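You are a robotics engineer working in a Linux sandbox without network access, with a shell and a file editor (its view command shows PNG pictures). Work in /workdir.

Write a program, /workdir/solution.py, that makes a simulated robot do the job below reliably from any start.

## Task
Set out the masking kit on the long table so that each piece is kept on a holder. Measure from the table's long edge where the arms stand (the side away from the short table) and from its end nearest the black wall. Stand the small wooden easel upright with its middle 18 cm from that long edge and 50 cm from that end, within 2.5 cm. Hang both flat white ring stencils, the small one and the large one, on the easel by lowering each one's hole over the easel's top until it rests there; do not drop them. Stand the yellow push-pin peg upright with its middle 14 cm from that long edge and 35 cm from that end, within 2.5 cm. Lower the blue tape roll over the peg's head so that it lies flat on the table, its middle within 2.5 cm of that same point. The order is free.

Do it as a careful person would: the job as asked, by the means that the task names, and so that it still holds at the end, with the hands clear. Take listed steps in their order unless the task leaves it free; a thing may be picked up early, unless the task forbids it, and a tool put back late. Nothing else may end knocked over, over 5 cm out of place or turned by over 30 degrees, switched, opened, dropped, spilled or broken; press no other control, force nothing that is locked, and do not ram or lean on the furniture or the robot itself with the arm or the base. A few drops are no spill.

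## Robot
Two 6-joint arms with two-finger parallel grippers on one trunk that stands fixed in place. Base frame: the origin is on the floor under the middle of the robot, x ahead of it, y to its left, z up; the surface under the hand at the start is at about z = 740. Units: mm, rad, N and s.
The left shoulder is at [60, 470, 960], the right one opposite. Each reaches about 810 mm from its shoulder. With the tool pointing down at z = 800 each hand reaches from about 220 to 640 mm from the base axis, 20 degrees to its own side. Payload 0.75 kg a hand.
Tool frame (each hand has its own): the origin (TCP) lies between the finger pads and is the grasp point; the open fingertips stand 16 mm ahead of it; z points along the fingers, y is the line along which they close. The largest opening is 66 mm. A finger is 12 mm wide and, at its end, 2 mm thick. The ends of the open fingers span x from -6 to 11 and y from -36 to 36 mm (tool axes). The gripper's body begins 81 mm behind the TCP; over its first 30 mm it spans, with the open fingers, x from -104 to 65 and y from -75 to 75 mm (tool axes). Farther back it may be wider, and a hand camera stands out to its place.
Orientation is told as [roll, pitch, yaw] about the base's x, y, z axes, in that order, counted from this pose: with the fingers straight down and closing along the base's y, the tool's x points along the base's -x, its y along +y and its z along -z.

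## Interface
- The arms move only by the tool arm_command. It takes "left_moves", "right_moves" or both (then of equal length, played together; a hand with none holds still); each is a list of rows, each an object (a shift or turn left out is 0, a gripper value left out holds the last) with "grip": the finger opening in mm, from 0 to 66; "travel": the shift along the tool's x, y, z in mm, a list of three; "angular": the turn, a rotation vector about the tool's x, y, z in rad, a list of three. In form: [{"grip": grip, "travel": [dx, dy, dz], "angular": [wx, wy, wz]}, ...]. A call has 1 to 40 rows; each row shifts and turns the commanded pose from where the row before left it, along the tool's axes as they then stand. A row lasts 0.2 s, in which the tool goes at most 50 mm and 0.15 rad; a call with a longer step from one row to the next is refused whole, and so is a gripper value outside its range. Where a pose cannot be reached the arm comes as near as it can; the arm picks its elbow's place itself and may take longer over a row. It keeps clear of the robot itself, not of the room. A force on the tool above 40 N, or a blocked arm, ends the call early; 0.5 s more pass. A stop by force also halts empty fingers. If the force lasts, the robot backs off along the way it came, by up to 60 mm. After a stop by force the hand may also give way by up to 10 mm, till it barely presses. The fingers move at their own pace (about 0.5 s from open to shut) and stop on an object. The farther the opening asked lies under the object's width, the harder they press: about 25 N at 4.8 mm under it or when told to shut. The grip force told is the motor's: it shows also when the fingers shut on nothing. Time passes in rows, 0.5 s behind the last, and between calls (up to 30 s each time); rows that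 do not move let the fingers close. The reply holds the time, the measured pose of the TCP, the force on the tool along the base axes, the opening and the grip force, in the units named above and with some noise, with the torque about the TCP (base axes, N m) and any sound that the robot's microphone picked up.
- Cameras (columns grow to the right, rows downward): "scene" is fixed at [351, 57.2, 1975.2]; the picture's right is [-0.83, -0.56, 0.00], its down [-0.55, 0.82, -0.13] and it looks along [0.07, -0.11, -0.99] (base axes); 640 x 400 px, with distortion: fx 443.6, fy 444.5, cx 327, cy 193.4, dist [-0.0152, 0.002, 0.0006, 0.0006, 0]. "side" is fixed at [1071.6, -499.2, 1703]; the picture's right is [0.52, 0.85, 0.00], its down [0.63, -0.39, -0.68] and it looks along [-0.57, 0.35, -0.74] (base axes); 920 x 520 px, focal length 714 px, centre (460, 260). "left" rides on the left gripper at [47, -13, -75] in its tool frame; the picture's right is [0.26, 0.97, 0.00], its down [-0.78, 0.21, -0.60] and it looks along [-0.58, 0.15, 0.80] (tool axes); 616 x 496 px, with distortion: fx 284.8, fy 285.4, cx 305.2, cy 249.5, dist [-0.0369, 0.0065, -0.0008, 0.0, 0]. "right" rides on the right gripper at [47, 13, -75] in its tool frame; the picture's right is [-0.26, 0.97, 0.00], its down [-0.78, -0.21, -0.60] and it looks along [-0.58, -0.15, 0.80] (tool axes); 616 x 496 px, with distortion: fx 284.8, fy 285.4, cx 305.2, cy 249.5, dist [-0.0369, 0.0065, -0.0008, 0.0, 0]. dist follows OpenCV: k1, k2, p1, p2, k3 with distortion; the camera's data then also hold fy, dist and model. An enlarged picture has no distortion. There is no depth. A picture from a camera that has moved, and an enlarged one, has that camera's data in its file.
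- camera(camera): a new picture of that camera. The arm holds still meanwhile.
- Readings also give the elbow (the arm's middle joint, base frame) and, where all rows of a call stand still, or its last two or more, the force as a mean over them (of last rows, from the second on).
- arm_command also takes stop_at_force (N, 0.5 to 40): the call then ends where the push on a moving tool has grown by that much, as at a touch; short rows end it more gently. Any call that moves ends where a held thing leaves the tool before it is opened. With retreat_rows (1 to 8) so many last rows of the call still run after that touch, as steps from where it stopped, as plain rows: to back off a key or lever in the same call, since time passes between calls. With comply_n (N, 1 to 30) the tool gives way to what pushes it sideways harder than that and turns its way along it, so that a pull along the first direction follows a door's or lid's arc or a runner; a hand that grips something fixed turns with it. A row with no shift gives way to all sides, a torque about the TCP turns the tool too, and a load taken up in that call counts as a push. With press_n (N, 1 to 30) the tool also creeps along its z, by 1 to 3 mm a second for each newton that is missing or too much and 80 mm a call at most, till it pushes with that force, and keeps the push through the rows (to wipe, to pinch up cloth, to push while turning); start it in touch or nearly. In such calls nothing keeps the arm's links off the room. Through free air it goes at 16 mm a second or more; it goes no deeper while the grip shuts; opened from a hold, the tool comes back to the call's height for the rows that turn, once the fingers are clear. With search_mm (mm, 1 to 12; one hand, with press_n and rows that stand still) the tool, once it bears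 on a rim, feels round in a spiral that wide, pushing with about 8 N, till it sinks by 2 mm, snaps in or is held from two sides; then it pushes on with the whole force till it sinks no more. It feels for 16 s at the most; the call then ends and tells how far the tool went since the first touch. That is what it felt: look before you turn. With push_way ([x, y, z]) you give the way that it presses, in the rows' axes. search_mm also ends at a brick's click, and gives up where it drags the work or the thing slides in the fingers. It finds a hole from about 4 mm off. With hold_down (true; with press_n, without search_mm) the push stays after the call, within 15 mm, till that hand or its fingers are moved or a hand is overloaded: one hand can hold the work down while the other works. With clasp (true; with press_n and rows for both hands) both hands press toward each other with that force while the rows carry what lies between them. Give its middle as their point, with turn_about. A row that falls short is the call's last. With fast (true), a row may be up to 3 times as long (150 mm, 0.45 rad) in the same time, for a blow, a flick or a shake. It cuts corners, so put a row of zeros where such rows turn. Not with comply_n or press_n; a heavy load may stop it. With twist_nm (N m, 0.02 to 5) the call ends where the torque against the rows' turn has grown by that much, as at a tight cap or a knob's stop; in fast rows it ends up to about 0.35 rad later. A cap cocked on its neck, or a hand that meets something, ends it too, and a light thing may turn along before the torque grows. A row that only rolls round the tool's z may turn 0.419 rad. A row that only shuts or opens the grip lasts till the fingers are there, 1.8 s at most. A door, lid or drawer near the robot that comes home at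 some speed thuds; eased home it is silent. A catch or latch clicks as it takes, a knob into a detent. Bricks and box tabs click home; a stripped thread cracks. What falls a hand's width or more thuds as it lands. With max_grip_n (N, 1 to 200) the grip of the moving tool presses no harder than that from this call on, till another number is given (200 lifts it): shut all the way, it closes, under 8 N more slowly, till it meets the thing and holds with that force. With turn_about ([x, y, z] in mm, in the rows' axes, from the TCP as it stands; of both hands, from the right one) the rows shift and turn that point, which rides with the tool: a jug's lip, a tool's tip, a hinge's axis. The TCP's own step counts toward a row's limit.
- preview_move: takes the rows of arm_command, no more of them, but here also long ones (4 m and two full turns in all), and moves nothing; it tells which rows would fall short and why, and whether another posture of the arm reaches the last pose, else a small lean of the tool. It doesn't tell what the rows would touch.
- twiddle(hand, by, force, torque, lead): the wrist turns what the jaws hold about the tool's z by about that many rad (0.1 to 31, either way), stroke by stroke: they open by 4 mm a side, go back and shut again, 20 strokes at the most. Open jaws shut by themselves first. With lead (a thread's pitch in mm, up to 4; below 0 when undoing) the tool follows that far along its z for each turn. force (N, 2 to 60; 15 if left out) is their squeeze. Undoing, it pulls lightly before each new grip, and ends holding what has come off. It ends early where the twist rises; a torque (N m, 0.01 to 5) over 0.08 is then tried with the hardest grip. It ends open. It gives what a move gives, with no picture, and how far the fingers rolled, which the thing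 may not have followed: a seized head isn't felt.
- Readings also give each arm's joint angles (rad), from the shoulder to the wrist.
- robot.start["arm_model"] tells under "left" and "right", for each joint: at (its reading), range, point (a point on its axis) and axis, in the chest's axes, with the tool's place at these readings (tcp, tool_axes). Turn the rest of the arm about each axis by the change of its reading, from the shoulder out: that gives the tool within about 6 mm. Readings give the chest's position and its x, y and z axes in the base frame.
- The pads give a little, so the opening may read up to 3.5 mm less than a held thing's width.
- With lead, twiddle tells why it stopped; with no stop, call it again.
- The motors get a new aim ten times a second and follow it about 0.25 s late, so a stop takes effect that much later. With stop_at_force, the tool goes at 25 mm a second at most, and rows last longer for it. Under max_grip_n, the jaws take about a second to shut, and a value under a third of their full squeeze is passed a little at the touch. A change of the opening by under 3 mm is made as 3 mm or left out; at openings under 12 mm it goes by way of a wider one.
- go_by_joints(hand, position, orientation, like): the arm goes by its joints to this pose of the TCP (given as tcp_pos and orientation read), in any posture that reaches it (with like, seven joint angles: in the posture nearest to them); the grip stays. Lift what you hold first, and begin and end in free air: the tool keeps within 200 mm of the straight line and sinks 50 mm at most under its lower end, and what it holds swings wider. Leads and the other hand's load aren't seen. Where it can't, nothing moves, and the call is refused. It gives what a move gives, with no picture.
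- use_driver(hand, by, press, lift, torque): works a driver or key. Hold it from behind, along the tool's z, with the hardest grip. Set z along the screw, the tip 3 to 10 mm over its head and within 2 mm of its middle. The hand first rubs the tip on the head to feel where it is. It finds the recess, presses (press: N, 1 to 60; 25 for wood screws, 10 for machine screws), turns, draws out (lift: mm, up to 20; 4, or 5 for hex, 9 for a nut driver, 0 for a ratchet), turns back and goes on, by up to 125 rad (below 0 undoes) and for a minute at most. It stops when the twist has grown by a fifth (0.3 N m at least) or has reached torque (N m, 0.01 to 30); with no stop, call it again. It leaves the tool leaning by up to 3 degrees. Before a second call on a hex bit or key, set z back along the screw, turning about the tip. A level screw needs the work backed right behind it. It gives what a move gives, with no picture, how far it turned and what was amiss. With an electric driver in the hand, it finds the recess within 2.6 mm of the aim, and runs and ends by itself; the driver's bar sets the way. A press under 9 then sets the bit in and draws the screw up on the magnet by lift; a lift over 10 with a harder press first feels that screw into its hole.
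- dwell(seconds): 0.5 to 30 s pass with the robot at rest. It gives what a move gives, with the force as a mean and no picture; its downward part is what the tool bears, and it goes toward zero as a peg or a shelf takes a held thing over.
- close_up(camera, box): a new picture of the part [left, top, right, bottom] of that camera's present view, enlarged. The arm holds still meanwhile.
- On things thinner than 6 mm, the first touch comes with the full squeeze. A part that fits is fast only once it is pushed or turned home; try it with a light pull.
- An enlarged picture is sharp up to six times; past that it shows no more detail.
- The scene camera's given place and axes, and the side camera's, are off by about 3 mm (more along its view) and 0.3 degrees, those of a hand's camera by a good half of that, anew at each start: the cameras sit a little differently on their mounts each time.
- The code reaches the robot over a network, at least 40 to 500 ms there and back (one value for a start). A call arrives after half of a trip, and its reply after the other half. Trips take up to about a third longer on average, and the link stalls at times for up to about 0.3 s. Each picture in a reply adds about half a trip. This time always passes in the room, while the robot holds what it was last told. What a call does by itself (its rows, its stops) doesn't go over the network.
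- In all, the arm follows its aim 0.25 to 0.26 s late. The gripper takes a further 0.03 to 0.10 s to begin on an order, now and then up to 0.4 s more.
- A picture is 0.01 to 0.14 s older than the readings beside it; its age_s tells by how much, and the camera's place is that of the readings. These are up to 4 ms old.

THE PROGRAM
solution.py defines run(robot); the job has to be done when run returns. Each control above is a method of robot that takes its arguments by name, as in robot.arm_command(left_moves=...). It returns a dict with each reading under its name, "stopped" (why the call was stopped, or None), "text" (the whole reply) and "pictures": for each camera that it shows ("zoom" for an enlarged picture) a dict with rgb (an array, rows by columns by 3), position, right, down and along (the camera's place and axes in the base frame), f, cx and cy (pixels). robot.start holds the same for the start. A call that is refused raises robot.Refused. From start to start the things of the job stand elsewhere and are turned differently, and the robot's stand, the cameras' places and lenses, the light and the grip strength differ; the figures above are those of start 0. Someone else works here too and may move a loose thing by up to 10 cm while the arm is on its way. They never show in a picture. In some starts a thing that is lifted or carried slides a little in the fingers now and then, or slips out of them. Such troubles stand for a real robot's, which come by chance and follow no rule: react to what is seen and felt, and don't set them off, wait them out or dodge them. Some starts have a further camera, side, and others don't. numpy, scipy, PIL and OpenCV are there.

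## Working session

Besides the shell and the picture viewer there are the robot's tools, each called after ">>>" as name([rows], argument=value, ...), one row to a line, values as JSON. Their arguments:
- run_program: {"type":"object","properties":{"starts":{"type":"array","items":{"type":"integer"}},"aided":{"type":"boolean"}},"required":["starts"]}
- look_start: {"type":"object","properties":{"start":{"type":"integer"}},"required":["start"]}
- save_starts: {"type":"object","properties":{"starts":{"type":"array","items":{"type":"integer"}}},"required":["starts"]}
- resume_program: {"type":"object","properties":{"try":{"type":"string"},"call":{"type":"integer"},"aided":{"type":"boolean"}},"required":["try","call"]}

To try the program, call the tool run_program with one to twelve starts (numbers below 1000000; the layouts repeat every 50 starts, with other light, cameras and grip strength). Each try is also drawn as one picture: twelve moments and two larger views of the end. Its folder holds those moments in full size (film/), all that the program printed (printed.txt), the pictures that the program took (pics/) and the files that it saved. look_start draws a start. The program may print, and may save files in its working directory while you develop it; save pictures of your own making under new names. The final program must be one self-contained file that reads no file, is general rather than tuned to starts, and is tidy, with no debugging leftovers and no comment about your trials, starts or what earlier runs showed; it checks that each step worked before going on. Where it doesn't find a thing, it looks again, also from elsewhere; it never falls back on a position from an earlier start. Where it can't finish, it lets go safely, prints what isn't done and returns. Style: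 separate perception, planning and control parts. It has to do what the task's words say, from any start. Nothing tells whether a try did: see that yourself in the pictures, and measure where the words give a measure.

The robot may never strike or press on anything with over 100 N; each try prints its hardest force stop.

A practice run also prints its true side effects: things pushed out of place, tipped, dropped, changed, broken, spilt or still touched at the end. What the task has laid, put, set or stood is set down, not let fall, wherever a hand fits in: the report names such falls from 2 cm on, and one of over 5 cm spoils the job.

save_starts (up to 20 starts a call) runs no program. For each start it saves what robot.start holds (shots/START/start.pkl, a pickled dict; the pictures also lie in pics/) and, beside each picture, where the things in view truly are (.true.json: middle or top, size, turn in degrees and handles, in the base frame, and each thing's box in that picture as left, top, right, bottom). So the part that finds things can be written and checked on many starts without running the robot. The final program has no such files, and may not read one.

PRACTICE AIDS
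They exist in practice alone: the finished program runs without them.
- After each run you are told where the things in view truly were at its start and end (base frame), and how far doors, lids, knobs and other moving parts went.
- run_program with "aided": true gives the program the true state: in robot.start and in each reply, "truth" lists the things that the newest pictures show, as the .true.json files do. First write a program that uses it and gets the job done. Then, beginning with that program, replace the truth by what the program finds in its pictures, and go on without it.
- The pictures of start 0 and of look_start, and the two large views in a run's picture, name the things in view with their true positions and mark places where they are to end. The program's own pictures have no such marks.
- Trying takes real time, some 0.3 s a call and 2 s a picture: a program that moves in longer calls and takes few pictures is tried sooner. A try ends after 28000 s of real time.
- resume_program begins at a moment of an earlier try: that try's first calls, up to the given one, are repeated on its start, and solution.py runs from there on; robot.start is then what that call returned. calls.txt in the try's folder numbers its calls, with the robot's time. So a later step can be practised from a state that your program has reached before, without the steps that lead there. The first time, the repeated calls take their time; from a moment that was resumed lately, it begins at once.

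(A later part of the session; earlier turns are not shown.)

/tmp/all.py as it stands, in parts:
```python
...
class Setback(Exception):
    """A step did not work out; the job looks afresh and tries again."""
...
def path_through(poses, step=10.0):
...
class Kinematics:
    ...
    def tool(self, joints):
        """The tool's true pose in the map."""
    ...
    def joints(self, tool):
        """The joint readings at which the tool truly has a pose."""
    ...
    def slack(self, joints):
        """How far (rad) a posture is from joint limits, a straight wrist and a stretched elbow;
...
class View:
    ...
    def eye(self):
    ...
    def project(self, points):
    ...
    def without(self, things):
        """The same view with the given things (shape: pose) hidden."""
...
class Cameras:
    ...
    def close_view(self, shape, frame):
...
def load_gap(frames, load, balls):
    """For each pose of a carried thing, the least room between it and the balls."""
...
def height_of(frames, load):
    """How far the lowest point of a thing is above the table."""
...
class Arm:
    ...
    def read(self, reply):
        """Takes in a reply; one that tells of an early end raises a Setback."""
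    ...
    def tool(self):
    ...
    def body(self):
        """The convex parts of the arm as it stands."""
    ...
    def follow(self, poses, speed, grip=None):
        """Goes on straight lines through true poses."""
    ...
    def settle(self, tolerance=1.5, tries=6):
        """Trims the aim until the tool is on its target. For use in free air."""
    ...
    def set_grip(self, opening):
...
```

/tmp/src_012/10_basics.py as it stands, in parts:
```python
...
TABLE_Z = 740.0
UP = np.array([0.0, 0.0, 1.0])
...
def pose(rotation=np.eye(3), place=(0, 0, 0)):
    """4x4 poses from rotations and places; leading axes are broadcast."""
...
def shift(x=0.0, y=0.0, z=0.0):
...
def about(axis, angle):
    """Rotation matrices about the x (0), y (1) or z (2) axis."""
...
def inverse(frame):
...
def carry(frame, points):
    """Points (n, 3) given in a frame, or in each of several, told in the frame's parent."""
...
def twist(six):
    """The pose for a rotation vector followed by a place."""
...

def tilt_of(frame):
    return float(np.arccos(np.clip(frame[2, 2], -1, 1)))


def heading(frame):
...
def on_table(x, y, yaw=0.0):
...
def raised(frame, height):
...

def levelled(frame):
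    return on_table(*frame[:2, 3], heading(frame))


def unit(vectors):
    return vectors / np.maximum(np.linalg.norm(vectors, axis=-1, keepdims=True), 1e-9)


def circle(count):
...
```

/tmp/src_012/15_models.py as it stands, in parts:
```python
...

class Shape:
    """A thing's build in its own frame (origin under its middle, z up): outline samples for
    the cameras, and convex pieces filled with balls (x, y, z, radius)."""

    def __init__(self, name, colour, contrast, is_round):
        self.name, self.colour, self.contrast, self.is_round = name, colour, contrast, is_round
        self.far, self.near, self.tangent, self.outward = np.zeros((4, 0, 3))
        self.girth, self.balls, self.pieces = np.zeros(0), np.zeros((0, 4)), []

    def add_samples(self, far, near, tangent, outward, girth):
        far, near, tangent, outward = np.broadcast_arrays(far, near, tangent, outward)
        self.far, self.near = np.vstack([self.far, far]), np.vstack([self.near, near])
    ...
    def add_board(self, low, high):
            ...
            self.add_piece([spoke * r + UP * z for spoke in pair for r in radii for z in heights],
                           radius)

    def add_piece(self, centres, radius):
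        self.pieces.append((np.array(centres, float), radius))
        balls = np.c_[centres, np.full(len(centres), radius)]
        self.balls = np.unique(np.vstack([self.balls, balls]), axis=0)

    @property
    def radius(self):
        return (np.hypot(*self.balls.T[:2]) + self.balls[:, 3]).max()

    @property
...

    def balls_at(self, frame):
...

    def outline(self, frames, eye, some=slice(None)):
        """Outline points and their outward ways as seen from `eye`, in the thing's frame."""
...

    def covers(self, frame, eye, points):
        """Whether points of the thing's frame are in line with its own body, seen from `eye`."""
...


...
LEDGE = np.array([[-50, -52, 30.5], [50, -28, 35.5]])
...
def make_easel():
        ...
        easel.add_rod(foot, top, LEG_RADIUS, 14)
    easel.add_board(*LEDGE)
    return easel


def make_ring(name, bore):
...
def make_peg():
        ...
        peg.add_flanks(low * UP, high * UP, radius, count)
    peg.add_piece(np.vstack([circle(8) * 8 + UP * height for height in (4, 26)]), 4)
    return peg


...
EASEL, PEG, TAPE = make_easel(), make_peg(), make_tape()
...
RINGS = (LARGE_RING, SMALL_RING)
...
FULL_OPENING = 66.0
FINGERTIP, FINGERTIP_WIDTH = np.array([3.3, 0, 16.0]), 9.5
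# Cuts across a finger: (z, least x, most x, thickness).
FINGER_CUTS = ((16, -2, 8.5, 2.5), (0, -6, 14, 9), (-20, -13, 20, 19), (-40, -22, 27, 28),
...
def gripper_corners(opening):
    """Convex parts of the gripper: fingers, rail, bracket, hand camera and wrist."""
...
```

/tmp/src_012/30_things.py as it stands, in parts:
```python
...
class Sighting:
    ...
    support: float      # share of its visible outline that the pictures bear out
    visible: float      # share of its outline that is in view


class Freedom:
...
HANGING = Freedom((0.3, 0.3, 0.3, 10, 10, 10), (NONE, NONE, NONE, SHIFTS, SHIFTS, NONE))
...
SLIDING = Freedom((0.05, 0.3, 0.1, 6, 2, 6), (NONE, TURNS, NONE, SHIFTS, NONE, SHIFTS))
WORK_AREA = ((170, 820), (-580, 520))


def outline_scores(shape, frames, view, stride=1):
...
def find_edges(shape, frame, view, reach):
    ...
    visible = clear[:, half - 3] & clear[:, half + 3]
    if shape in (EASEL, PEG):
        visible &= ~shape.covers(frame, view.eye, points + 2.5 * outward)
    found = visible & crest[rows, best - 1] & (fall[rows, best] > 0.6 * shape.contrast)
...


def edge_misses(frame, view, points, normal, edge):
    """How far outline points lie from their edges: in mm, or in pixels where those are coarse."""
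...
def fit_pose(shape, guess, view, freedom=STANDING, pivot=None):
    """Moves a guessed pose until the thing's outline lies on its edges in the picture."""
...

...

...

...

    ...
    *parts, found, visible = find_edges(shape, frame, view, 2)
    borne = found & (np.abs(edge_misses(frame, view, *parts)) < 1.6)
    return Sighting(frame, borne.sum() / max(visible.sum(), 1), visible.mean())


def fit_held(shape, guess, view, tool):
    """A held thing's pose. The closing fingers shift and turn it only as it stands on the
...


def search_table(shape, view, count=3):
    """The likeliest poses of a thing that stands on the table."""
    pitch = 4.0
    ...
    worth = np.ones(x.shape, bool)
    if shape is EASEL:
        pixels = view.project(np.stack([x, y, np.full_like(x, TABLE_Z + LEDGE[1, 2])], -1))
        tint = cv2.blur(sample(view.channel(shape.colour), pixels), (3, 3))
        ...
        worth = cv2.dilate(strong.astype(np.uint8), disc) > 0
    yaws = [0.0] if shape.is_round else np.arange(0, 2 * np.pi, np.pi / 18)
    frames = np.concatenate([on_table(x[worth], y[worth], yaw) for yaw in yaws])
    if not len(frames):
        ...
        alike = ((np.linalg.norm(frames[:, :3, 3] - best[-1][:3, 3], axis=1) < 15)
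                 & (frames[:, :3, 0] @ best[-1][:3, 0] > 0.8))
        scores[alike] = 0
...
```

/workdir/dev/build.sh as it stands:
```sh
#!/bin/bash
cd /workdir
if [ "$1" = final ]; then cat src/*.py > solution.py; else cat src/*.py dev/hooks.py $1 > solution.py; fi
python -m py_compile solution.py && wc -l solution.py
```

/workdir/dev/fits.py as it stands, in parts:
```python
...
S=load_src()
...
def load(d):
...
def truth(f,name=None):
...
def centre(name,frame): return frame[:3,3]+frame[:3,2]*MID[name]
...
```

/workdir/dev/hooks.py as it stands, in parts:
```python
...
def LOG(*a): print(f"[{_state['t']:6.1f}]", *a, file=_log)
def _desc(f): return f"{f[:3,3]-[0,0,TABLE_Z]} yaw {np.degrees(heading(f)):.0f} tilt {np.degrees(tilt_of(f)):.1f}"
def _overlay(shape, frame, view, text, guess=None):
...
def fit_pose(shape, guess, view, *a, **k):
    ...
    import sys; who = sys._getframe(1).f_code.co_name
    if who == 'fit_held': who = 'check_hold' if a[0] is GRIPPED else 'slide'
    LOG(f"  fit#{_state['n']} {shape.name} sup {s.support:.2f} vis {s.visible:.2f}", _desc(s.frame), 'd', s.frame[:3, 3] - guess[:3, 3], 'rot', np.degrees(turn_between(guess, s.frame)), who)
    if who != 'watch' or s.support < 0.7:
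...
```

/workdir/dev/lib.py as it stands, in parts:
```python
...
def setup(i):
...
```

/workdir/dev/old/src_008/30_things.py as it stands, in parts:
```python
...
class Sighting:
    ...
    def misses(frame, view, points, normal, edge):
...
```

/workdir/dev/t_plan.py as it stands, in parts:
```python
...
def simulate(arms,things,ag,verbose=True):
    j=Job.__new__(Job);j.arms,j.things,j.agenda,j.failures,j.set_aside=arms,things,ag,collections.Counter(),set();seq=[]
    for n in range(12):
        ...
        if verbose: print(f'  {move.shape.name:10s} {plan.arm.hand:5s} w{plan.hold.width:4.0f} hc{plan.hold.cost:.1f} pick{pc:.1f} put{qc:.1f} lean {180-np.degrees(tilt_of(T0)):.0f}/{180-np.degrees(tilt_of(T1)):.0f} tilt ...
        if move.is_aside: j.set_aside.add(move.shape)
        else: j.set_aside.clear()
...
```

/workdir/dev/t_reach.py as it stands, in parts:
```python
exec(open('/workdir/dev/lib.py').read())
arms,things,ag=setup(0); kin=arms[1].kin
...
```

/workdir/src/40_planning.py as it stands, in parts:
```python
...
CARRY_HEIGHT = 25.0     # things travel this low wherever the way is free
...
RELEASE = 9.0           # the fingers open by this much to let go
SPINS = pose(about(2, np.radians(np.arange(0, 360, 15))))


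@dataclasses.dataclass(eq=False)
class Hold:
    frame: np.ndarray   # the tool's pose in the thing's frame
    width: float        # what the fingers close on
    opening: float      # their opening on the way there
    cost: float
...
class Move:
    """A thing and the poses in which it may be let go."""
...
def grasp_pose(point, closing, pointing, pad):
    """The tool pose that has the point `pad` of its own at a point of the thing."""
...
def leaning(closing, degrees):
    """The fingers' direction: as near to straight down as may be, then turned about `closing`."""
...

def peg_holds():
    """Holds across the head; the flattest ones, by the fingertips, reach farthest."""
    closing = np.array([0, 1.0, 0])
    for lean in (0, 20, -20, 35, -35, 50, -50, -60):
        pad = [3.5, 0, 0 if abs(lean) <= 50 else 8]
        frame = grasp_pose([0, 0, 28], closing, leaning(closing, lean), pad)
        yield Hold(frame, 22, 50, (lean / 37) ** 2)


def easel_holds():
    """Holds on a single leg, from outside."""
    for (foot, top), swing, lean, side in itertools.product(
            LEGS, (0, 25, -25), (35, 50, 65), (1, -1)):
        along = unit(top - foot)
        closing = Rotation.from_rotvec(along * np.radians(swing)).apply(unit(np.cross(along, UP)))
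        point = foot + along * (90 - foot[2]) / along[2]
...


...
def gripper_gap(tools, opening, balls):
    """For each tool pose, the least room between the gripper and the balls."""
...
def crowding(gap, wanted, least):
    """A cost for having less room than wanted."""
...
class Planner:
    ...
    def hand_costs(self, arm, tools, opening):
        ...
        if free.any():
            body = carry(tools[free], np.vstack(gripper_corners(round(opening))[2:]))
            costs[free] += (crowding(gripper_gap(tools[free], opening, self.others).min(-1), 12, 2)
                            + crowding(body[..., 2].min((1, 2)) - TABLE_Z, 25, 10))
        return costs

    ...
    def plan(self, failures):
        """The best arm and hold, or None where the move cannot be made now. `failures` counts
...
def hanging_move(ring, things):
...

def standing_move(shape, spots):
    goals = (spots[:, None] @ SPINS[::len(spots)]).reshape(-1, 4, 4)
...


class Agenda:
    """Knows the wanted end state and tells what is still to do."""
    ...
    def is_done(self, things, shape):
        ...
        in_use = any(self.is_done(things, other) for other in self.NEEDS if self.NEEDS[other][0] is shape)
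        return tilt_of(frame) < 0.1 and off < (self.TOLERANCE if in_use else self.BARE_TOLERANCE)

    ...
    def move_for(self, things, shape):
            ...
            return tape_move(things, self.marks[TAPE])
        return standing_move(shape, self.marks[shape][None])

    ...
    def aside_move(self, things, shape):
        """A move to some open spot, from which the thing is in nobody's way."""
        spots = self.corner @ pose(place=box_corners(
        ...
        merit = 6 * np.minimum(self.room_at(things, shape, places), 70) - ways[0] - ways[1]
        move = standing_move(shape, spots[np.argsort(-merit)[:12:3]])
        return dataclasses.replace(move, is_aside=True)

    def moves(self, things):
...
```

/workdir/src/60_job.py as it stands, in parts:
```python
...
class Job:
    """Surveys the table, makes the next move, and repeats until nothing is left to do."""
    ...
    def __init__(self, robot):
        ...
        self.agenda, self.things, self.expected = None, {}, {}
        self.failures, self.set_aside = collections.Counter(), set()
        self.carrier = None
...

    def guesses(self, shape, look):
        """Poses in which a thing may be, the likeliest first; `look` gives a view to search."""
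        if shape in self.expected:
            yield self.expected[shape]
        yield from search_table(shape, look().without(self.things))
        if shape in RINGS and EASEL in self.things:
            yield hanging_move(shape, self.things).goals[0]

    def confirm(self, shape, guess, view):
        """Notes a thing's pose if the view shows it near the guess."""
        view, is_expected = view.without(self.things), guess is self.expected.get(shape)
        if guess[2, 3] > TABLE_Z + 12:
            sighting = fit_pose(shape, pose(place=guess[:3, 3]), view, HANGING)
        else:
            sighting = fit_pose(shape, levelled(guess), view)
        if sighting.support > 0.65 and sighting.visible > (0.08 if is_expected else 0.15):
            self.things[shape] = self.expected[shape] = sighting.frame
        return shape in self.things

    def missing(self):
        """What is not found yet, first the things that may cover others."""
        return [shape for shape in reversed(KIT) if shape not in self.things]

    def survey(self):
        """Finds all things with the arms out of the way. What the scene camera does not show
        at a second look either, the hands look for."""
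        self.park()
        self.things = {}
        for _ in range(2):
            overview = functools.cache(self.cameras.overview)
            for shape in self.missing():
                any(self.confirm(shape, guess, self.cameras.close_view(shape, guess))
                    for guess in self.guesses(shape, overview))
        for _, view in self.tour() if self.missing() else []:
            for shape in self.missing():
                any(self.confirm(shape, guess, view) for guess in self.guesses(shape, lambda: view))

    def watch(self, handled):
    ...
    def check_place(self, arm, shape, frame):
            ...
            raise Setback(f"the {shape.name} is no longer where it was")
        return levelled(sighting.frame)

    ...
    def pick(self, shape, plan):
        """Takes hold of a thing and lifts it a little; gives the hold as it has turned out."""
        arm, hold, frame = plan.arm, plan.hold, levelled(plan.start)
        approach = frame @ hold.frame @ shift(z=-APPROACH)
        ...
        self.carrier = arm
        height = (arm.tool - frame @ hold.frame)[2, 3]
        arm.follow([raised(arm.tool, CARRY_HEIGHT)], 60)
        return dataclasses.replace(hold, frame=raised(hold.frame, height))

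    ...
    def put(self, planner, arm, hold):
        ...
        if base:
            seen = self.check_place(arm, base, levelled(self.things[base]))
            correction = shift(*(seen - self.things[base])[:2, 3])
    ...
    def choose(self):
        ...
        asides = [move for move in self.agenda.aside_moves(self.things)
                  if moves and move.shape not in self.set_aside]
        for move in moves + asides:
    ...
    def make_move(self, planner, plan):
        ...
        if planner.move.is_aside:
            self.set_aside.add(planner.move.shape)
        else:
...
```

View /workdir/viz/a.png

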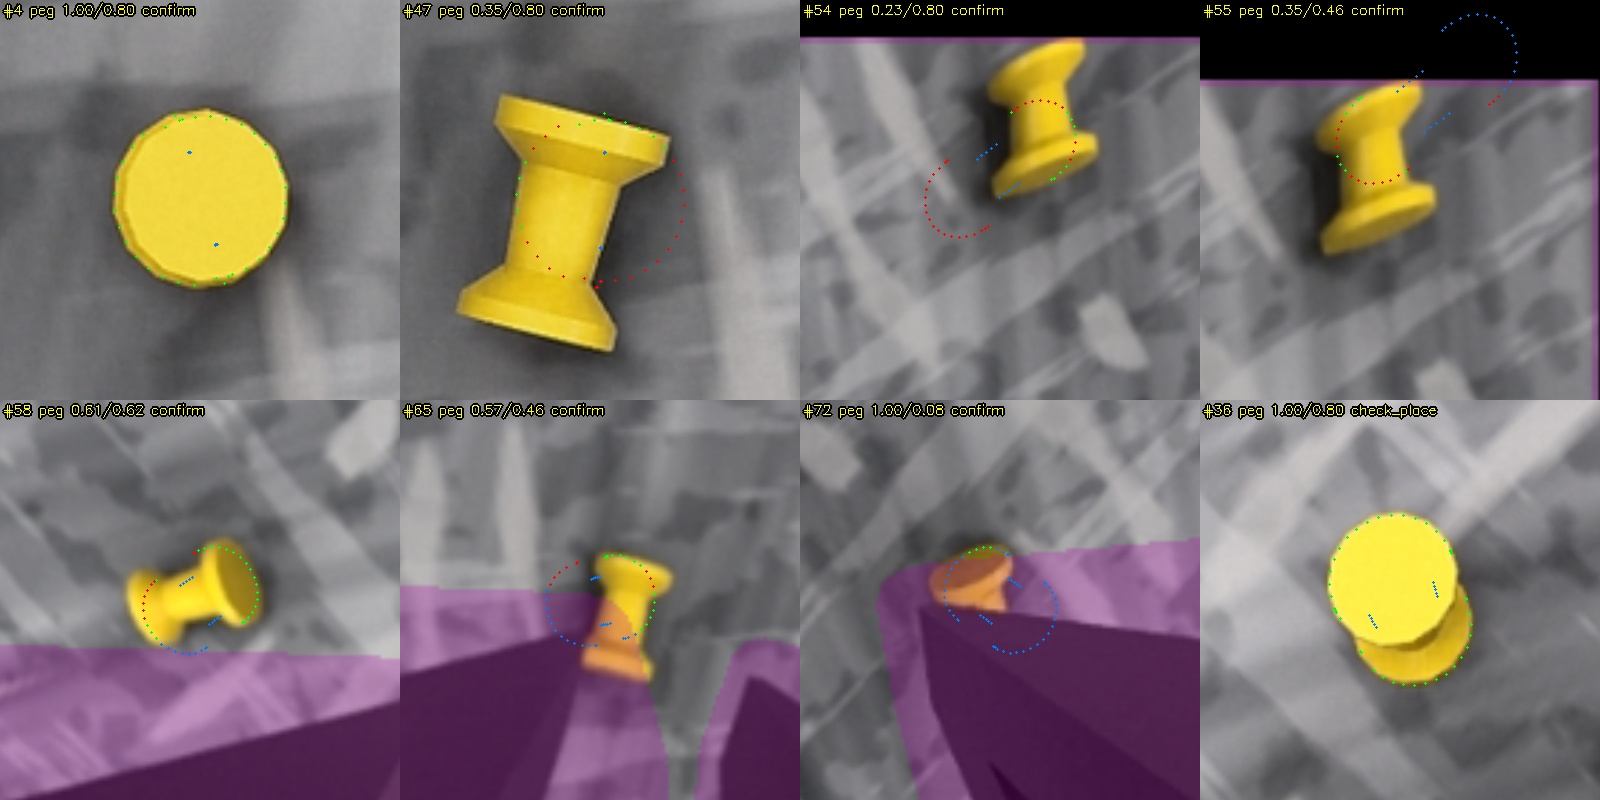

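```bash
cd /workdir; cp -r src /tmp/src_013; python - <<'E'
def edit(p,*pairs):
    s=open(p).read()
    for a,b in pairs:
        assert s.count(a)==1,(p,a,s.count(a))
        s=s.replace(a,b)
    open(p,'w').write(s)
def between(p,a,b):
    s=open(p).read(); i=s.index(a); return s[i:s.index(b,i)]

p='src/15_models.py'
edit(p,
('''class Shape:
    """A thing's build in its own frame (origin under its middle, z up): outline samples for
    the cameras, and convex pieces filled with balls (x, y, z, radius)."""
''','''SPINS = pose(about(2, np.radians(np.arange(0, 360, 15))))


class Shape:
    """A thing's build in its own frame (origin under its middle, z up): outline samples for
    the cameras, convex pieces filled with balls (x, y, z, radius), and the poses in which it
    rests on a table, the upright one first."""
'''),
('''        self.girth, self.balls, self.pieces = np.zeros(0), np.zeros((0, 4)), []
''','''        self.girth, self.balls, self.pieces = np.zeros(0), np.zeros((0, 4)), []
        self.rests = [np.eye(4)]
'''),
('''    @property
    def radius(self):''','''    def add_rest(self, up):
        """A way to lie toppled: with this direction of the thing's own pointing upward."""
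        turn = twist([*(unit(np.cross(up, UP)) * np.arccos(unit(up)[2])), 0, 0, 0])
        x, y, z, radius = self.balls_at(turn).T
        self.rests.append(shift(-x.mean(), -y.mean(), (radius - z).max()) @ turn)

    @property
    def radius(self):'''),
(between(p,'    def outline(self','    def covers('),'''    def nearest_rest(self, frame):
        rests = np.concatenate([rest @ SPINS[:None if self.is_round else 1] for rest in self.rests])
        return rests[(rests[:, 2, :3] @ frame[2, :3]).argmax()]

    def at_rest(self, frame):
        """The pose nearest to a given one in which the thing rests on the table."""
        rest = self.nearest_rest(frame)
        spot = frame @ inverse(rest)
        return on_table(*spot[:2, 3], heading(spot)) @ rest

    def outline(self, frames, eye, some=slice(None)):
        """Outline points and their outward ways as seen from `eye`, in the thing's frame."""
        sight = carry(inverse(frames), eye[None]) - self.far[some]
        facing = dot(sight, self.outward[some]) * sight[..., 2:] > 0
        across = unit(np.cross(self.tangent[some], sight))
        outward = np.where(dot(across, self.outward[some]) < 0, -across, across)
        points = np.where(facing, self.near[some], self.far[some])
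        return points + self.girth[some, None] * outward, outward

'''),
('''    easel.add_board(*LEDGE)
''','''    easel.add_board(*LEDGE)
    for up in ([0, 0.916, -0.402], [0.824, -0.546, -0.153], [-0.824, -0.546, -0.153]):
        easel.add_rest(np.array(up))
'''),
('''for height in (4, 26)]), 4)
''','''for height in (4, 26)]), 4)
    peg.add_rest(np.array([1, 0, 0.036]))
'''),
('''    peg.add_piece(np.vstack([circle(8) * 8 + UP * height for height''','''    peg.add_piece(np.vstack([circle(8) * 7.4 + UP * height for height'''),
('''FINGERTIP, FINGERTIP_WIDTH = np.array([3.3, 0, 16.0]), 9.5
''',''))

p='src/10_basics.py'
edit(p,(between(p,'def levelled(','def unit('),'''def dot(a, b):
    return (a * b).sum(-1, keepdims=True)


'''))

p='src/30_things.py'
edit(p,
('''    visible: float      # share of its outline that is in view
''','''    visible: float      # share of its outline that is in view
    misfit: float       # how far its visible outline lies from the edges, on average
'''),
(between(p,'    borne = found &','def fit_held'),'''    misses = np.where(found, np.abs(edge_misses(frame, view, *parts)), np.inf)
    count = max(visible.sum(), 1)
    return Sighting(frame, (misses < MISS).sum() / count, visible.mean(),
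                    np.minimum(misses[visible], MISS).sum() / count)


'''),
('''WORK_AREA = ((170, 820), (-580, 520))
''','''WORK_AREA = ((170, 820), (-580, 520))
MISS = 1.6  # an edge farther than this from the outline does not bear it out
'''),
('''def search_table(shape, view, count=3):
    """The likeliest poses of a thing that stands on the table."""''','''def search_table(shape, rest, view, count=3):
    """The likeliest poses of a thing that rests on the table in a given way."""'''),
('''    if shape is EASEL:
        pixels = view.project(np.stack([x, y, np.full_like(x, TABLE_Z + LEDGE[1, 2])], -1))''',
'''    if shape in (EASEL, PEG):
        pixels = view.project(np.stack([x, y, np.full_like(x, TABLE_Z + shape.height / 4)], -1))'''),
('''    yaws = [0.0] if shape.is_round else np.arange(0, 2 * np.pi, np.pi / 18)
    frames = np.concatenate([on_table(x[worth], y[worth], yaw) for yaw in yaws])''',
'''    yaws = [0.0] if shape.is_round and is_upright(rest) else np.arange(0, 2 * np.pi, np.pi / 18)
    frames = np.concatenate([on_table(x[worth], y[worth], yaw) for yaw in yaws]) @ rest'''),
('''(frames[:, :3, 0] @ best[-1][:3, 0] > 0.8))''','''((frames * best[-1])[:, :3, :3].sum((1, 2)) > 2.6))'''))
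edit('src/10_basics.py',('''def tilt_of(frame):
    return float(np.arccos(np.clip(frame[2, 2], -1, 1)))
''','''def is_upright(frame):
    return frame[2, 2] > 0.99
'''))

p='src/40_planning.py'
edit(p,
('''SPINS = pose(about(2, np.radians(np.arange(0, 360, 15))))
''',''),
(between(p,'def peg_holds():','def easel_holds'),'''def peg_holds():
    """Holds across the head. Flat ones by the fingertips reach farthest and set a toppled peg
    up; those on the foot and from end to end only serve to turn a toppled one round."""
    across = np.array([0, 1.0, 0])
    for lean in (0, 20, -20, 35, -35, 50, -50):
        frame = grasp_pose(28 * UP, across, leaning(across, lean), [3.5, 0, 0])
        yield Hold(frame, 22, 50, (lean / 37) ** 2)
    for (lean, height), side in itertools.product(((48, 28), (60, 28), (90, 2), (130, 2)), (1, -1)):
        frame = grasp_pose(height * UP, across, leaning(across, side * lean), [3.5, 0, 10])
        yield Hold(frame, 22.5, 50, 3)
    for closing in (UP, -UP):
        yield Hold(grasp_pose(15 * UP, closing, across, [3.5, 0, 10]), 30, 55, 3)


'''),
('''    """Holds on a single leg, from outside."""''','''    """Holds on a single leg, from outside; the flattest serve for a toppled easel."""'''),
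('''(35, 50, 65), (1, -1)):''','''(35, 50, 65, 100), (1, -1)):'''),
('''            body = carry(tools[free], np.vstack(gripper_corners(round(opening))[2:]))
            costs[free] += (crowding(gripper_gap(tools[free], opening, self.others).min(-1), 12, 2)
                            + crowding(body[..., 2].min((1, 2)) - TABLE_Z, 25, 10))
''','''            lowest = np.array([carry(tools[free], part)[..., 2].min((1, 2)) - TABLE_Z
                               for part in gripper_corners(round(opening))])
            costs[free] += (crowding(gripper_gap(tools[free], opening, self.others).min(-1), 12, 2)
                            + crowding(lowest[:2].min(0), -0.5, -1)
                            + crowding(lowest[2:].min(0), 25, 10))
'''),
(between(p,'def standing_move(','class Agenda'),'''def table_move(shape, goals):
    return Move(shape, goals, np.zeros(len(goals)), CARRY_HEIGHT)


'''),
('''tilt_of(frame) < 0.1 and''','''is_upright(frame) and'''),
('''standing_move(shape, self.marks[shape][None])''','''table_move(shape, self.marks[shape] @ SPINS)'''),
('''        """A move to some open spot, from which the thing is in nobody's way."""''',
'''        """A move to some open spot, where the thing is in nobody's way. A toppled thing is laid
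        with its top towards the robot, which is how a hand can set it up."""'''),
('''        move = standing_move(shape, spots[np.argsort(-merit)[:12:3]])
        return dataclasses.replace(move, is_aside=True)
''','''        goals = (spots[np.argsort(-merit)[:12:3], None] @ SPINS[::3]).reshape(-1, 4, 4)
        goals = goals @ shape.nearest_rest(things[shape])
        return Move(shape, goals, 8 * (1 + goals[:, 0, 2]), CARRY_HEIGHT, is_aside=True)
'''))
edit(p,(between(p,'def table_move(','class Agenda'),''),
('''table_move(shape, self.marks[shape] @ SPINS)''','''Move(shape, self.marks[shape] @ SPINS, np.zeros(len(SPINS)), CARRY_HEIGHT)'''))

p='src/60_job.py'
edit(p,
(between(p,'    def guesses(','    def missing('),'''    def guesses(self, shape, look):
        """Poses in which a thing may be, the likeliest first; `look` gives a view to search."""
        if shape in self.expected:
            yield self.expected[shape]
        for rest in shape.rests:
            yield from search_table(shape, rest, look().without(self.things))
        if shape in RINGS and EASEL in self.things:
            yield hanging_move(shape, self.things).goals[0]

    def examine(self, shape, guess, view):
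        """What a view shows of a thing near a guessed pose."""
        view = view.without(self.things)
        if shape in RINGS and guess[2, 3] > TABLE_Z + 12:
            return fit_pose(shape, pose(place=guess[:3, 3]), view, HANGING)
        return fit_pose(shape, shape.at_rest(guess), view)

    def locate(self, shape, look, look_closely):
        """Notes the pose of a thing that fits the pictures best, if any does well enough."""
        sightings = []
        for guess in self.guesses(shape, look):
            sighting = self.examine(shape, guess, look_closely(shape, guess))
            may_be_covered = shape in RINGS and guess is self.expected.get(shape)
            if sighting.support > 0.65 and sighting.visible > (0.08 if may_be_covered else 0.15):
                sightings.append(sighting)
                if sighting.support > 0.8 and (shape in RINGS or is_upright(guess)):
                    break
        if sightings:
            best = min(sightings, key=lambda sighting: sighting.misfit)
            self.things[shape] = self.expected[shape] = best.frame

'''),
('''                any(self.confirm(shape, guess, self.cameras.close_view(shape, guess))
                    for guess in self.guesses(shape, overview))
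''','''                self.locate(shape, overview, self.cameras.close_view)
'''),
('''                any(self.confirm(shape, guess, view) for guess in self.guesses(shape, lambda: view))
''','''                self.locate(shape, lambda: view, lambda *_: view)
'''),
('return levelled(sighting.frame)','return shape.at_rest(sighting.frame)'),
('levelled(plan.start)','shape.at_rest(plan.start)'),
('levelled(self.things[base])','base.at_rest(self.things[base])'),
('''        height = (arm.tool - frame @ hold.frame)[2, 3]
''','''        grip = raised(frame @ hold.frame, (arm.tool - frame @ hold.frame)[2, 3])
'''),
('frame=raised(hold.frame, height))','frame=inverse(frame) @ grip)'))

edit('dev/hooks.py',("def _desc(f)","def tilt_of(frame): return float(np.arccos(np.clip(frame[2, 2], -1, 1)))\ndef _desc(f)"),
("    if who == 'fit_held'","    if who == 'examine': who = 'confirm'\n    if who == 'fit_held'"),
("vis {s.visible:.2f}\", _desc","vis {s.visible:.2f} mis {s.misfit:.2f}\", _desc"))
open('dev/lib.py','a').write("def tilt_of(frame): return float(np.arccos(np.clip(frame[2, 2], -1, 1)))\n")
E
grep -n "levelled\|tilt_of\|standing_move" src/*.py; dev/build.sh; export OMP_NUM_THREADS=1; (for n in peg easel; do python dev/t_refit.py $n 012; done) > /tmp/r1.txt 2>&1 & (for n in "tape roll" "large ring" "small ring"; do python dev/t_refit.py "$n" 012; done) > /tmp/r2.txt 2>&1; wait; cat /tmp/r1.txt /tmp/r2.txt
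```

```text
1668 solution.py
_start29 58 watch [2.7, 2.69, 0.65, 0.65, 0.8, 0.8]
_start29 67 watch [2.62, 2.61, 0.65, 0.65, 0.8, 0.8]
_start29 72 watch [2.65, 2.64, 0.65, 0.65, 0.8, 0.8]
_start72 9 watch [2.32, 2.3, 0.65, 0.68, 0.8, 0.8]
_start72 19 watch [2.25, 2.25, 0.68, 0.68, 0.8, 0.8]
_start72 24 watch [2.23, 2.22, 0.68, 0.68, 0.8, 0.8]
_start72 59 watch [2.38, 2.38, 0.6, 0.6, 0.8, 0.8]
_start72 68 watch [2.45, 2.45, 0.6, 0.6, 0.8, 0.8]
_start72 73 watch [2.26, 2.26, 0.57, 0.57, 0.8, 0.8]
_start74 36 check_place [91.06, 91.06, 0.0, 0.0, 0.8, 0.8]
_start74 40 confirm [97.37, 97.37, 0.0, 0.0, 0.8, 0.8]
confirm 77 [2.38 2.38 0.99 0.99 0.8  0.8 ] [0.07 0.07 0.   0.   0.8  0.8 ] [97.37 97.37  1.    1.    0.8   0.8 ]
watch 149 [2.63 2.63 0.92 0.92 0.66 0.66] [0.19 0.19 0.   0.   0.   0.  ] [6.11 6.11 1.   1.   0.8  0.8 ]
check_place 62 [2.89 2.89 0.94 0.94 0.72 0.73] [0.07 0.07 0.   0.   0.   0.  ] [91.06 91.06  1.    1.    0.94  0.98]
slide 5 [1.93 1.92 0.75 0.75 0.52 0.55] [1.16 1.13 0.7  0.72 0.52 0.52] [2.78 2.76 0.77 0.78 0.54 0.6 ]
start113 10 check_place [84.95, 84.95, 0.0, 0.0, 0.5, 0.49]
start113 15 confirm [78.25, 76.28, 0.03, 0.01, 0.8, 0.8]
start206 100 watch [1.97, 2.29, 0.63, 0.62, 0.36, 0.36]
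confirm 77 [2.21 2.18 0.94 0.94 0.59 0.59] [0.11 0.1  0.03 0.01 0.14 0.14] [78.25 76.28  1.    1.    0.81  0.8 ]
check_place 74 [2.97 2.76 0.91 0.92 0.43 0.43] [0.13 0.13 0.   0.   0.   0.  ] [84.95 84.95  1.    1.    0.78  0.77]
watch 149 [1.65 1.65 0.9  0.9  0.6  0.6 ] [0.33 0.33 0.63 0.62 0.12 0.12] [5.76 5.76 1.   1.   0.79 0.8 ]
slide 4 [3.39 3.78 0.87 0.84 0.42 0.34] [1.23 1.52 0.77 0.75 0.21 0.21] [5.29 4.8  0.98 0.97 0.57 0.42]
confirm 76 [1.25 1.25 0.99 0.99 1.   1.  ] [0.27 0.27 0.96 0.96 1.   1.  ] [2.76 2.76 1.   1.   1.   1.  ]
watch 150 [1.35 1.35 0.91 0.91 0.85 0.85] [0.35 0.35 0.   0.   0.   0.  ] [4.17 4.17 1.   1.   1.   1.  ]
check_place 48 [1.75 1.75 1.   1.   0.7  0.7 ] [0.3  0.3  0.95 0.95 0.48 0.48] [3.56 3.56 1.   1.   1.   1.  ]
_start72 89 check_place [61.23, 54.52, 0.1, 0.14, 0.54, 0.39]
_start72 91 confirm [67.69, 51.01, 0.05, 0.08, 1.0, 1.0]
confirm 52 [2.77 2.45 0.97 0.97 1.   1.  ] [0.14 0.14 0.05 0.08 1.   1.  ] [67.69 51.01  1.    1.    1.    1.  ]
watch 149 [1.86 1.86 0.98 0.98 0.82 0.82] [0.07 0.07 0.   0.   0.   0.  ] [3.8 3.8 1.  1.  1.  1. ]
check_place 51 [2.57 2.43 0.98 0.98 0.61 0.61] [0.13 0.13 0.1  0.14 0.26 0.26] [61.23 54.52  1.    1.    0.96  0.96]
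confirm 64 [1.2 1.2 1.  1.  1.  1. ] [0.46 0.46 1.   1.   1.   1.  ] [2.7 2.7 1.  1.  1.  1. ]
watch 147 [1.58 1.57 0.97 0.97 0.87 0.87] [0.45 0.45 0.   0.   0.   0.  ] [4.9  4.35 1.   1.   1.   1.  ]
check_place 52 [1.32 1.32 0.99 0.99 0.74 0.74] [0.04 0.04 0.89 0.89 0.48 0.48] [6.02 6.02 1.   1.   1.   1.  ]
```

```bash
cd /workdir; cat > dev/t_lie.py <<'E'
from fits import *
import time
np.set_printoptions(suppress=True,precision=2,linewidth=220)
D=load('/workdir/runs/013_start52'); F={f['n']:f for f in D['fits']}
print(truth(F[47]))
for n in (47,54,58,65,68,132,4,36):
    v=view(F[n]); print('fit',n)
    for rest in S.PEG.rests:
        t0=time.time(); G=S.search_table(S.PEG,rest,v); t1=time.time()-t0
        for g in G:
            s=S.fit_pose(S.PEG,S.PEG.at_rest(g),v)
            print(f'   {t1:.1f}s',centre('peg',s.frame),s.frame[:3,2],f'{s.support:.2f} {s.visible:.2f} {s.misfit:.2f}')
E
cd dev; python t_lie.py; cd ..; cat > dev/t_topple.py <<'E'
exec(open('/workdir/dev/t_plan.py').read().split("if __name__")[0])
def toppled(seed,shape):
    rng=np.random.default_rng(seed); i=seed%30
    arms,things,ag=setup(i)
    if shape is PEG: things[EASEL]=on_table(*ag.marks[EASEL][:2,3],heading(things[EASEL])+rng.uniform(-.6,.6))
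    for _ in range(200):
        u=rng.uniform(); xy=things[shape][:2,3]*u+(1-u)*ag.marks[shape][:2,3]+rng.normal(0,20,2)
        k=rng.integers(1,len(shape.rests))
        f=on_table(*xy,rng.uniform(0,6.28))@shape.rests[k]
        others=np.vstack([o.balls_at(g) for o,g in things.items() if o is not shape])
        if load_gap(f[None],shape.balls,others)[0]>3: break
    things[shape]=f
    return arms,things,ag,f'{i} {shape.name} rest{k} {xy.round()} top{np.degrees(np.arctan2(f[1,2],f[0,2])):.0f}'
if __name__=='__main__':
    for seed in range(*map(int,sys.argv[2:])):
        arms,things,ag,text=toppled(seed,{'peg':PEG,'easel':EASEL}[sys.argv[1]]); t0=time.time()
        u,seq=simulate(arms,things,ag,False)
        print(seed,'FAIL' if u else 'aside' if any('*' in x for x in seq) else 'ok',text,' | '.join(s for s in seq if s[:3]==sys.argv[1][:3]),f'{time.time()-t0:.0f}s',flush=True)
E
export OMP_NUM_THREADS=1; timeout 500 python dev/t_topple.py peg 0 30 > /tmp/p.txt 2>&1 & timeout 500 python dev/t_topple.py easel 0 30 > /tmp/e.txt 2>&1; wait; cat /tmp/p.txt /tmp/e.txt
```

```text
{'name': 'canvas riser', 'centre': [542.0, -5.0, 751.0], 'size': [24.0, 24.0, 30.0], 'yaw': -111.0, 'tilt': 90, 'foot_top_z': [735.0, 767.0]}
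fit 47
   0.0s [537.18   1.68 755.  ] [-0. -0.  1.] 0.35 0.80 1.21
   0.0s [545.91  -1.16 755.  ] [ 0. -0.  1.] 0.33 0.80 1.25
   0.1s [539.23  -4.41 751.82] [-0.93  0.36  0.04] 0.84 1.00 0.48
   0.1s [539.92  -4.75 751.78] [ 0.93 -0.37  0.04] 1.00 1.00 0.33
   0.1s [529.64  -6.73 751.79] [0.62 0.79 0.04] 0.36 1.00 1.23
fit 54
   0.0s [547.29 -19.19 755.02] [-0. -0.  1.] 0.36 0.50 1.24
   0.0s [534.59  14.13 754.97] [ 0. -0.  1.] 0.25 0.80 1.36
   0.0s [535.74 -13.51 755.  ] [-0. -0.  1.] 0.31 0.64 1.25
   0.1s [541.2   -5.08 751.54] [ 0.95 -0.32  0.04] 0.93 0.82 0.51
   0.1s [540.69  -4.5  751.63] [-0.95  0.32  0.04] 0.80 0.82 0.64
   0.1s [556.18 -21.68 751.79] [ 0.51 -0.86  0.04] 0.50 0.40 1.05
fit 58
   0.0s [537.29  -2.46 755.08] [ 0. -0.  1.] 0.61 0.62 1.00
   0.0s [561.99 -11.9  754.99] [-0.  0.  1.] 0.27 0.52 1.28
   0.0s [537.28  -2.34 755.1 ] [ 0. -0.  1.] 0.61 0.62 1.00
   0.1s [539.3   -4.14 751.63] [-0.96  0.29  0.04] 1.00 0.84 0.34
   0.1s [540.1   -4.86 751.6 ] [ 0.95 -0.31  0.04] 1.00 0.88 0.44
   0.1s [558.07  -3.35 751.78] [-0.88 -0.47  0.04] 0.50 0.56 1.00
fit 65
   0.0s [545.11   2.48 754.98] [-0.  0.  1.] 0.57 0.46 1.00
   0.0s [548.03 -14.83 755.  ] [ 0. -0.  1.] 0.18 0.66 1.43
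   0.1s [539.96  -4.44 751.75] [ 0.92 -0.4   0.04] 1.00 0.48 0.55
   0.1s [538.65  -4.22 751.77] [-0.88  0.47  0.04] 0.78 0.46 0.59
   0.1s [544.33   6.53 751.79] [ 0.12 -0.99  0.04] 0.43 0.56 1.04
fit 68
   0.0s [534.9    8.81 755.  ] [-0.  0.  1.] 0.31 0.58 1.27
   0.0s [545.47   6.28 755.  ] [0. 0. 1.] 0.40 0.50 1.16
   0.0s [533.   -20.7  754.98] [0. 0. 1.] 0.23 0.80 1.31
   0.1s [539.89  -4.78 751.57] [ 0.96 -0.26  0.03] 0.75 0.88 0.81
   0.1s [539.42  -4.71 751.55] [-0.94  0.33  0.04] 0.91 0.88 0.63
   0.1s [539.13  -4.65 751.79] [-0.98  0.18  0.04] 0.77 0.88 0.93
fit 132
   0.0s [518.74 -15.35 754.96] [ 0. -0.  1.] 0.21 0.86 1.35
   0.0s [556.41  -1.26 754.99] [ 0. -0.  1.] 0.19 0.96 1.36
   0.0s [518.88 -15.3  754.92] [ 0. -0.  1.] 0.21 0.86 1.35
   0.1s [540.33  -3.04 750.83] [ 0.92 -0.39  0.04] 0.94 1.00 0.69
   0.1s [539.54  -2.53 751.06] [-0.97  0.24  0.04] 0.76 1.00 0.79
   0.1s [539.77  -3.66 750.98] [ 0.9  -0.44  0.04] 0.88 1.00 0.67
fit 4
   0.0s [525.77   8.59 755.06] [-0.  0.  1.] 1.00 0.80 0.52
   0.1s [531.44   8.94 751.79] [-0.68 -0.73  0.04] 0.26 1.00 1.39
   0.1s [529.71   6.24 751.79] [-0.43  0.9   0.04] 0.18 1.00 1.44
   0.1s [520.83   7.56 751.79] [0.61 0.79 0.04] 0.22 1.00 1.42
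fit 36
   0.0s [526.31  10.79 754.54] [ 0. -0.  1.] 1.00 0.80 0.21
   0.0s [526.31  10.78 754.55] [ 0. -0.  1.] 1.00 0.80 0.21
   0.0s [526.31  10.8  754.53] [ 0. -0.  1.] 1.00 0.80 0.21
   0.2s [531.98  11.9  751.81] [0.4  0.92 0.04] 0.34 1.00 1.20
   0.2s [522.75  14.38 751.8 ] [ 0.06 -1.    0.04] 0.30 1.00 1.33
   0.2s [522.77  14.77 751.78] [-0.03  1.    0.04] 0.24 1.00 1.39
0 ok 0 peg rest1 [ 444. -167.] top113 peg:r22/40 c2.0+0.3 b0.7 10s
1 ok 1 peg rest1 [ 554. -283.] top-68 peg:r22/40 c1.8+0.0 b0.7 6s
2 aside 2 peg rest1 [405. -89.] top36 peg*:r22/2 c1.9+0.0 b1.1 | peg:r22/40 c0.0+0.3 b1.3 9s
3 aside 3 peg rest1 [ 424. -160.] top-146 peg*:r22/2 c0.0+0.0 b1.1 | peg:r22/40 c0.9+0.3 b1.3 7s
4 FAIL 4 peg rest1 [522. -45.] top39  5s
5 aside 5 peg rest1 [ 657. -259.] top-161 peg*:r22/28 c0.0+0.0 b1.0 | peg:r22/40 c1.3+0.3 b1.3 4s
6 ok 6 peg rest1 [ 382. -171.] top63 peg:r22/28 c5.0+3.3 b0.6 6s
7 ok 7 peg rest1 [ 529. -157.] top-72 peg:r22/40 c0.9+0.0 b0.9 4s
8 ok 8 peg rest1 [ 502. -144.] top133 peg:r22/40 c1.4+0.0 b0.8 7s
9 FAIL 9 peg rest1 [ 351. -176.] top78 peg*:r22/2 c0.0+0.0 b1.6 8s
10 ok 10 peg rest1 [ 361. -139.] top5 peg:r22/28 c1.5+2.2 b0.7 9s
11 ok 11 peg rest1 [ 600. -136.] top-127 peg:r22/40 c0.5+0.3 b1.2 5s
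12 ok 12 peg rest1 [ 530. -176.] top-54 peg:r22/28 c3.8+2.4 b0.5 5s
13 ok 13 peg rest1 [ 575. -133.] top-152 peg:r22/28 c2.3+2.2 b1.1 5s
14 aside 14 peg rest1 [ 468. -255.] top51 peg*:r22/2 c0.0+0.0 b1.2 | peg:r22/28 c0.8+2.2 b1.4 6s
15 aside 15 peg rest1 [ 552. -315.] top26 peg*:r22/2 c3.4+0.0 b1.2 | peg:r22/28 c3.1+2.2 b1.3 4s
16 FAIL 16 peg rest1 [470. -76.] top44  5s
17 ok 17 peg rest1 [ 440. -150.] top-103 peg:r22/40 c0.0+0.3 b1.6 5s
18 ok 18 peg rest1 [529. -24.] top169 peg:l22/40 c4.6+0.2 b0.7 8s
19 FAIL 19 peg rest1 [ 633. -154.] top-68  3s
20 aside 20 peg rest1 [ 500. -138.] top-33 peg*:r22/2 c0.5+0.0 b0.9 | peg:r22/40 c2.5+0.3 b1.3 5s
21 FAIL 21 peg rest1 [ 405. -181.] top47 peg*:r22/2 c3.8+0.0 b1.3 5s
22 aside 22 peg rest1 [ 408. -105.] top-15 peg*:r22/2 c0.0+0.0 b1.2 | peg:r22/40 c0.0+0.0 b1.3 5s
23 ok 23 peg rest1 [ 438. -248.] top55 peg:r22/28 c2.7+2.2 b0.6 5s
24 FAIL 24 peg rest1 [457. -94.] top23 peg*:r22/2 c0.1+0.0 b1.0 5s
25 ok 25 peg rest1 [ 404. -156.] top-179 peg:r22/40 c0.0+0.8 b1.0 6s
26 ok 26 peg rest1 [454. -58.] top113 peg:l22/28 c2.0+3.8 b0.7 6s
27 ok 27 peg rest1 [ 505. -137.] top155 peg:r22/40 c0.0+0.3 b1.2 6s
28 ok 28 peg rest1 [ 511. -197.] top-162 peg:r22/28 c2.4+2.2 b1.4 7s
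29 ok 29 peg rest1 [ 534. -206.] top-134 peg:r22/40 c2.4+0.3 b1.6 7s
0 ok 0 easel rest1 [500.  73.] top-157 easel:r7/49 c0.3+0.0 b0.8 9s
1 ok 1 easel rest3 [573.  91.] top146 easel:l7/36 c0.5+0.0 b1.1 6s
2 ok 2 easel rest2 [406. 108.] top2 easel:l7/53 c1.2+0.0 b0.8 11s
3 ok 3 easel rest3 [410.  42.] top67 easel:l7/50 c0.1+0.0 b0.9 7s
4 ok 4 easel rest3 [462. 249.] top-108 easel:l7/50 c0.0+0.0 b1.0 7s
5 ok 5 easel rest2 [519. -75.] top166 easel:r7/50 c0.0+0.0 b0.8 5s
6 ok 6 easel rest2 [576.  -6.] top142 easel:l7/50 c1.4+0.0 b0.8 9s
7 ok 7 easel rest3 [561.  -8.] top142 easel:l7/36 c0.3+0.0 b0.9 5s
8 ok 8 easel rest2 [445.  65.] top99 easel:l7/51 c0.0+0.0 b1.4 7s
9 FAIL 9 easel rest3 [551.  87.] top-69  2s
10 FAIL 10 easel rest2 [563. -12.] top-29  4s
11 ok 11 easel rest3 [548. 127.] top87 easel:l7/50 c0.9+0.0 b0.7 6s
12 aside 12 easel rest1 [512.  53.] top36 easel*:l7/25 c1.7+0.7 b0.7 | easel:l7/55 c0.0+0.0 b1.0 8s
13 ok 13 easel rest3 [498.  15.] top61 easel:l7/51 c0.8+0.0 b0.9 7s
14 aside 14 easel rest2 [470. -89.] top17 easel*:r7/8 c3.0+6.1 b0.6 | easel:r7/50 c0.0+0.0 b1.1 8s
15 ok 15 easel rest1 [622.  62.] top116 easel:l7/49 c0.2+0.2 b1.0 4s
16 aside 16 easel rest2 [563. 185.] top10 easel*:l7/36 c0.3+8.8 b0.7 | easel:l7/50 c0.0+0.0 b1.3 8s
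17 ok 17 easel rest3 [561. -32.] top111 easel:l7/50 c1.5+0.0 b0.7 7s
18 ok 18 easel rest2 [427. 167.] top135 easel:l7/36 c0.7+0.0 b1.6 9s
19 ok 19 easel rest3 [572. 107.] top145 easel:l7/36 c0.5+0.0 b1.1 6s
20 ok 20 easel rest1 [530. 105.] top57 easel:l7/55 c0.5+0.0 b1.0 8s
21 FAIL 21 easel rest2 [ 564. -111.] top13  3s
22 ok 22 easel rest1 [449.  45.] top75 easel:l7/49 c0.0+0.0 b1.1 6s
23 aside 23 easel rest2 [443. -35.] top22 easel*:l7/36 c0.3+2.4 b0.9 | easel:l7/36 c0.1+0.0 b1.2 6s
24 ok 24 easel rest1 [534.  60.] top113 easel:l7/49 c0.0+0.0 b1.2 6s
25 ok 25 easel rest2 [462.  16.] top147 easel:l7/50 c0.5+0.0 b1.0 5s
26 ok 26 easel rest2 [389.  50.] top79 easel:l7/50 c0.0+0.0 b1.3 6s
27 ok 27 easel rest2 [579.  64.] top122 easel:l7/51 c0.1+0.0 b0.9 5s
28 FAIL 28 easel rest3 [617.  75.] top52  2s
29 ok 29 easel rest2 [465.  39.] top-167 easel:r7/50 c0.0+0.0 b1.0 5s
```

```bash
cd /workdir; cat > dev/edit.py <<'E'
def edit(p,*pairs):
    s=open(p).read()
    for a,b in pairs:
        assert s.count(a)==1,(p,a,s.count(a))
        s=s.replace(a,b)
    open(p,'w').write(s)
def between(p,a,b):
    s=open(p).read(); i=s.index(a); return s[i:s.index(b,i)]
E
python - <<'E'
exec(open('dev/edit.py').read())
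edit('src/60_job.py',("self.failures, self.set_aside = collections.Counter(), set()","self.failures, self.set_aside = collections.Counter(), collections.Counter()"),
("move.shape not in self.set_aside]","self.set_aside[move.shape] < 2]"),
("self.set_aside.add(planner.move.shape)","self.set_aside[planner.move.shape] += 1"))
edit('dev/t_plan.py',("collections.Counter(),set()","collections.Counter(),collections.Counter()"),("j.set_aside.add(move.shape)","j.set_aside[move.shape]+=1"))
E
for s in 9 21 24; do python dev/t_topple.py peg $s $((s+1)); done
cd dev; python - <<'E'
from fits import *
D=load('/workdir/runs/013_start52'); F={f['n']:f for f in D['fits']}
v=view(F[47]); print(v.place[:3,:2].T.round(2), -0.23*v.place[:3,0]+0.97*v.place[:3,1])
E
cd ..; cat > dev/topple.py <<'E'


# ---- fault injection: topples the peg and the easel once (development only) ----
import os, random
_rng = random.Random(os.getpid() + int(time.time()))
_todo = {EASEL, PEG}
_put = Job.put
def _put2(self, planner, arm, hold):
    shape = planner.move.shape
    if shape not in _todo: return _put(self, planner, arm, hold)
    _todo.discard(shape)
    now = arm.kin.tool(arm.target) @ inverse(hold.frame)
    for _ in range(300):
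        a = _rng.uniform(0, 6.28); ang = np.radians(62 if shape is PEG else 48)
        xy = now[:2, 3] * 0.6 + 0.4 * planner.move.goals[0][:2, 3]
        f = pose(twist([ang * np.cos(a), ang * np.sin(a), 0, 0, 0, 0])[:3, :3] @ now[:3, :3], [*xy, TABLE_Z])
        path = path_through([now, f]); path = raised(path, np.linspace(25, 6, len(path)) - height_of(path, planner.load))
        tools = path @ hold.frame; q = arm.kin.joints(tools)
        if (arm.kin.slack(q).min() > 0.08 and np.abs(np.diff(q, axis=0)).max() < 0.4 and carry(tools, np.vstack(gripper_corners(40)))[..., 2].min() > TABLE_Z + 6
                and min(load_gap(path, planner.load, planner.others).min(), gripper_gap(tools, 40, planner.others).min()) > 15): break
    else:
        LOG('NO INJECTION'); return _put(self, planner, arm, hold)
    arm.follow(tools, 100); arm.settle(2); LOG('INJECT', shape.name)
    self.carrier = None; arm.set_grip(hold.width + 22)
    raise Setback('toppled on purpose')
Job.put = _put2
E
dev/build.sh dev/topple.py
```

```text
9 FAIL 9 peg rest1 [ 351. -176.] top78 peg*:r22/2 c0.0+0.0 b1.6 | peg*:r22/2 c0.0+0.0 b1.6 7s
21 FAIL 21 peg rest1 [ 405. -181.] top47 peg*:r22/2 c3.8+0.0 b1.3 | peg*:r22/2 c0.0+0.0 b1.3 6s
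24 FAIL 24 peg rest1 [457. -94.] top23 peg*:r22/2 c0.1+0.0 b1.0 | peg*:r22/2 c0.0+0.0 b1.2 6s
[[ 0.13  0.99  0.  ]
 [ 0.97 -0.13 -0.19]] [ 0.91456866 -0.35132786 -0.18420885]
1694 solution.py
```

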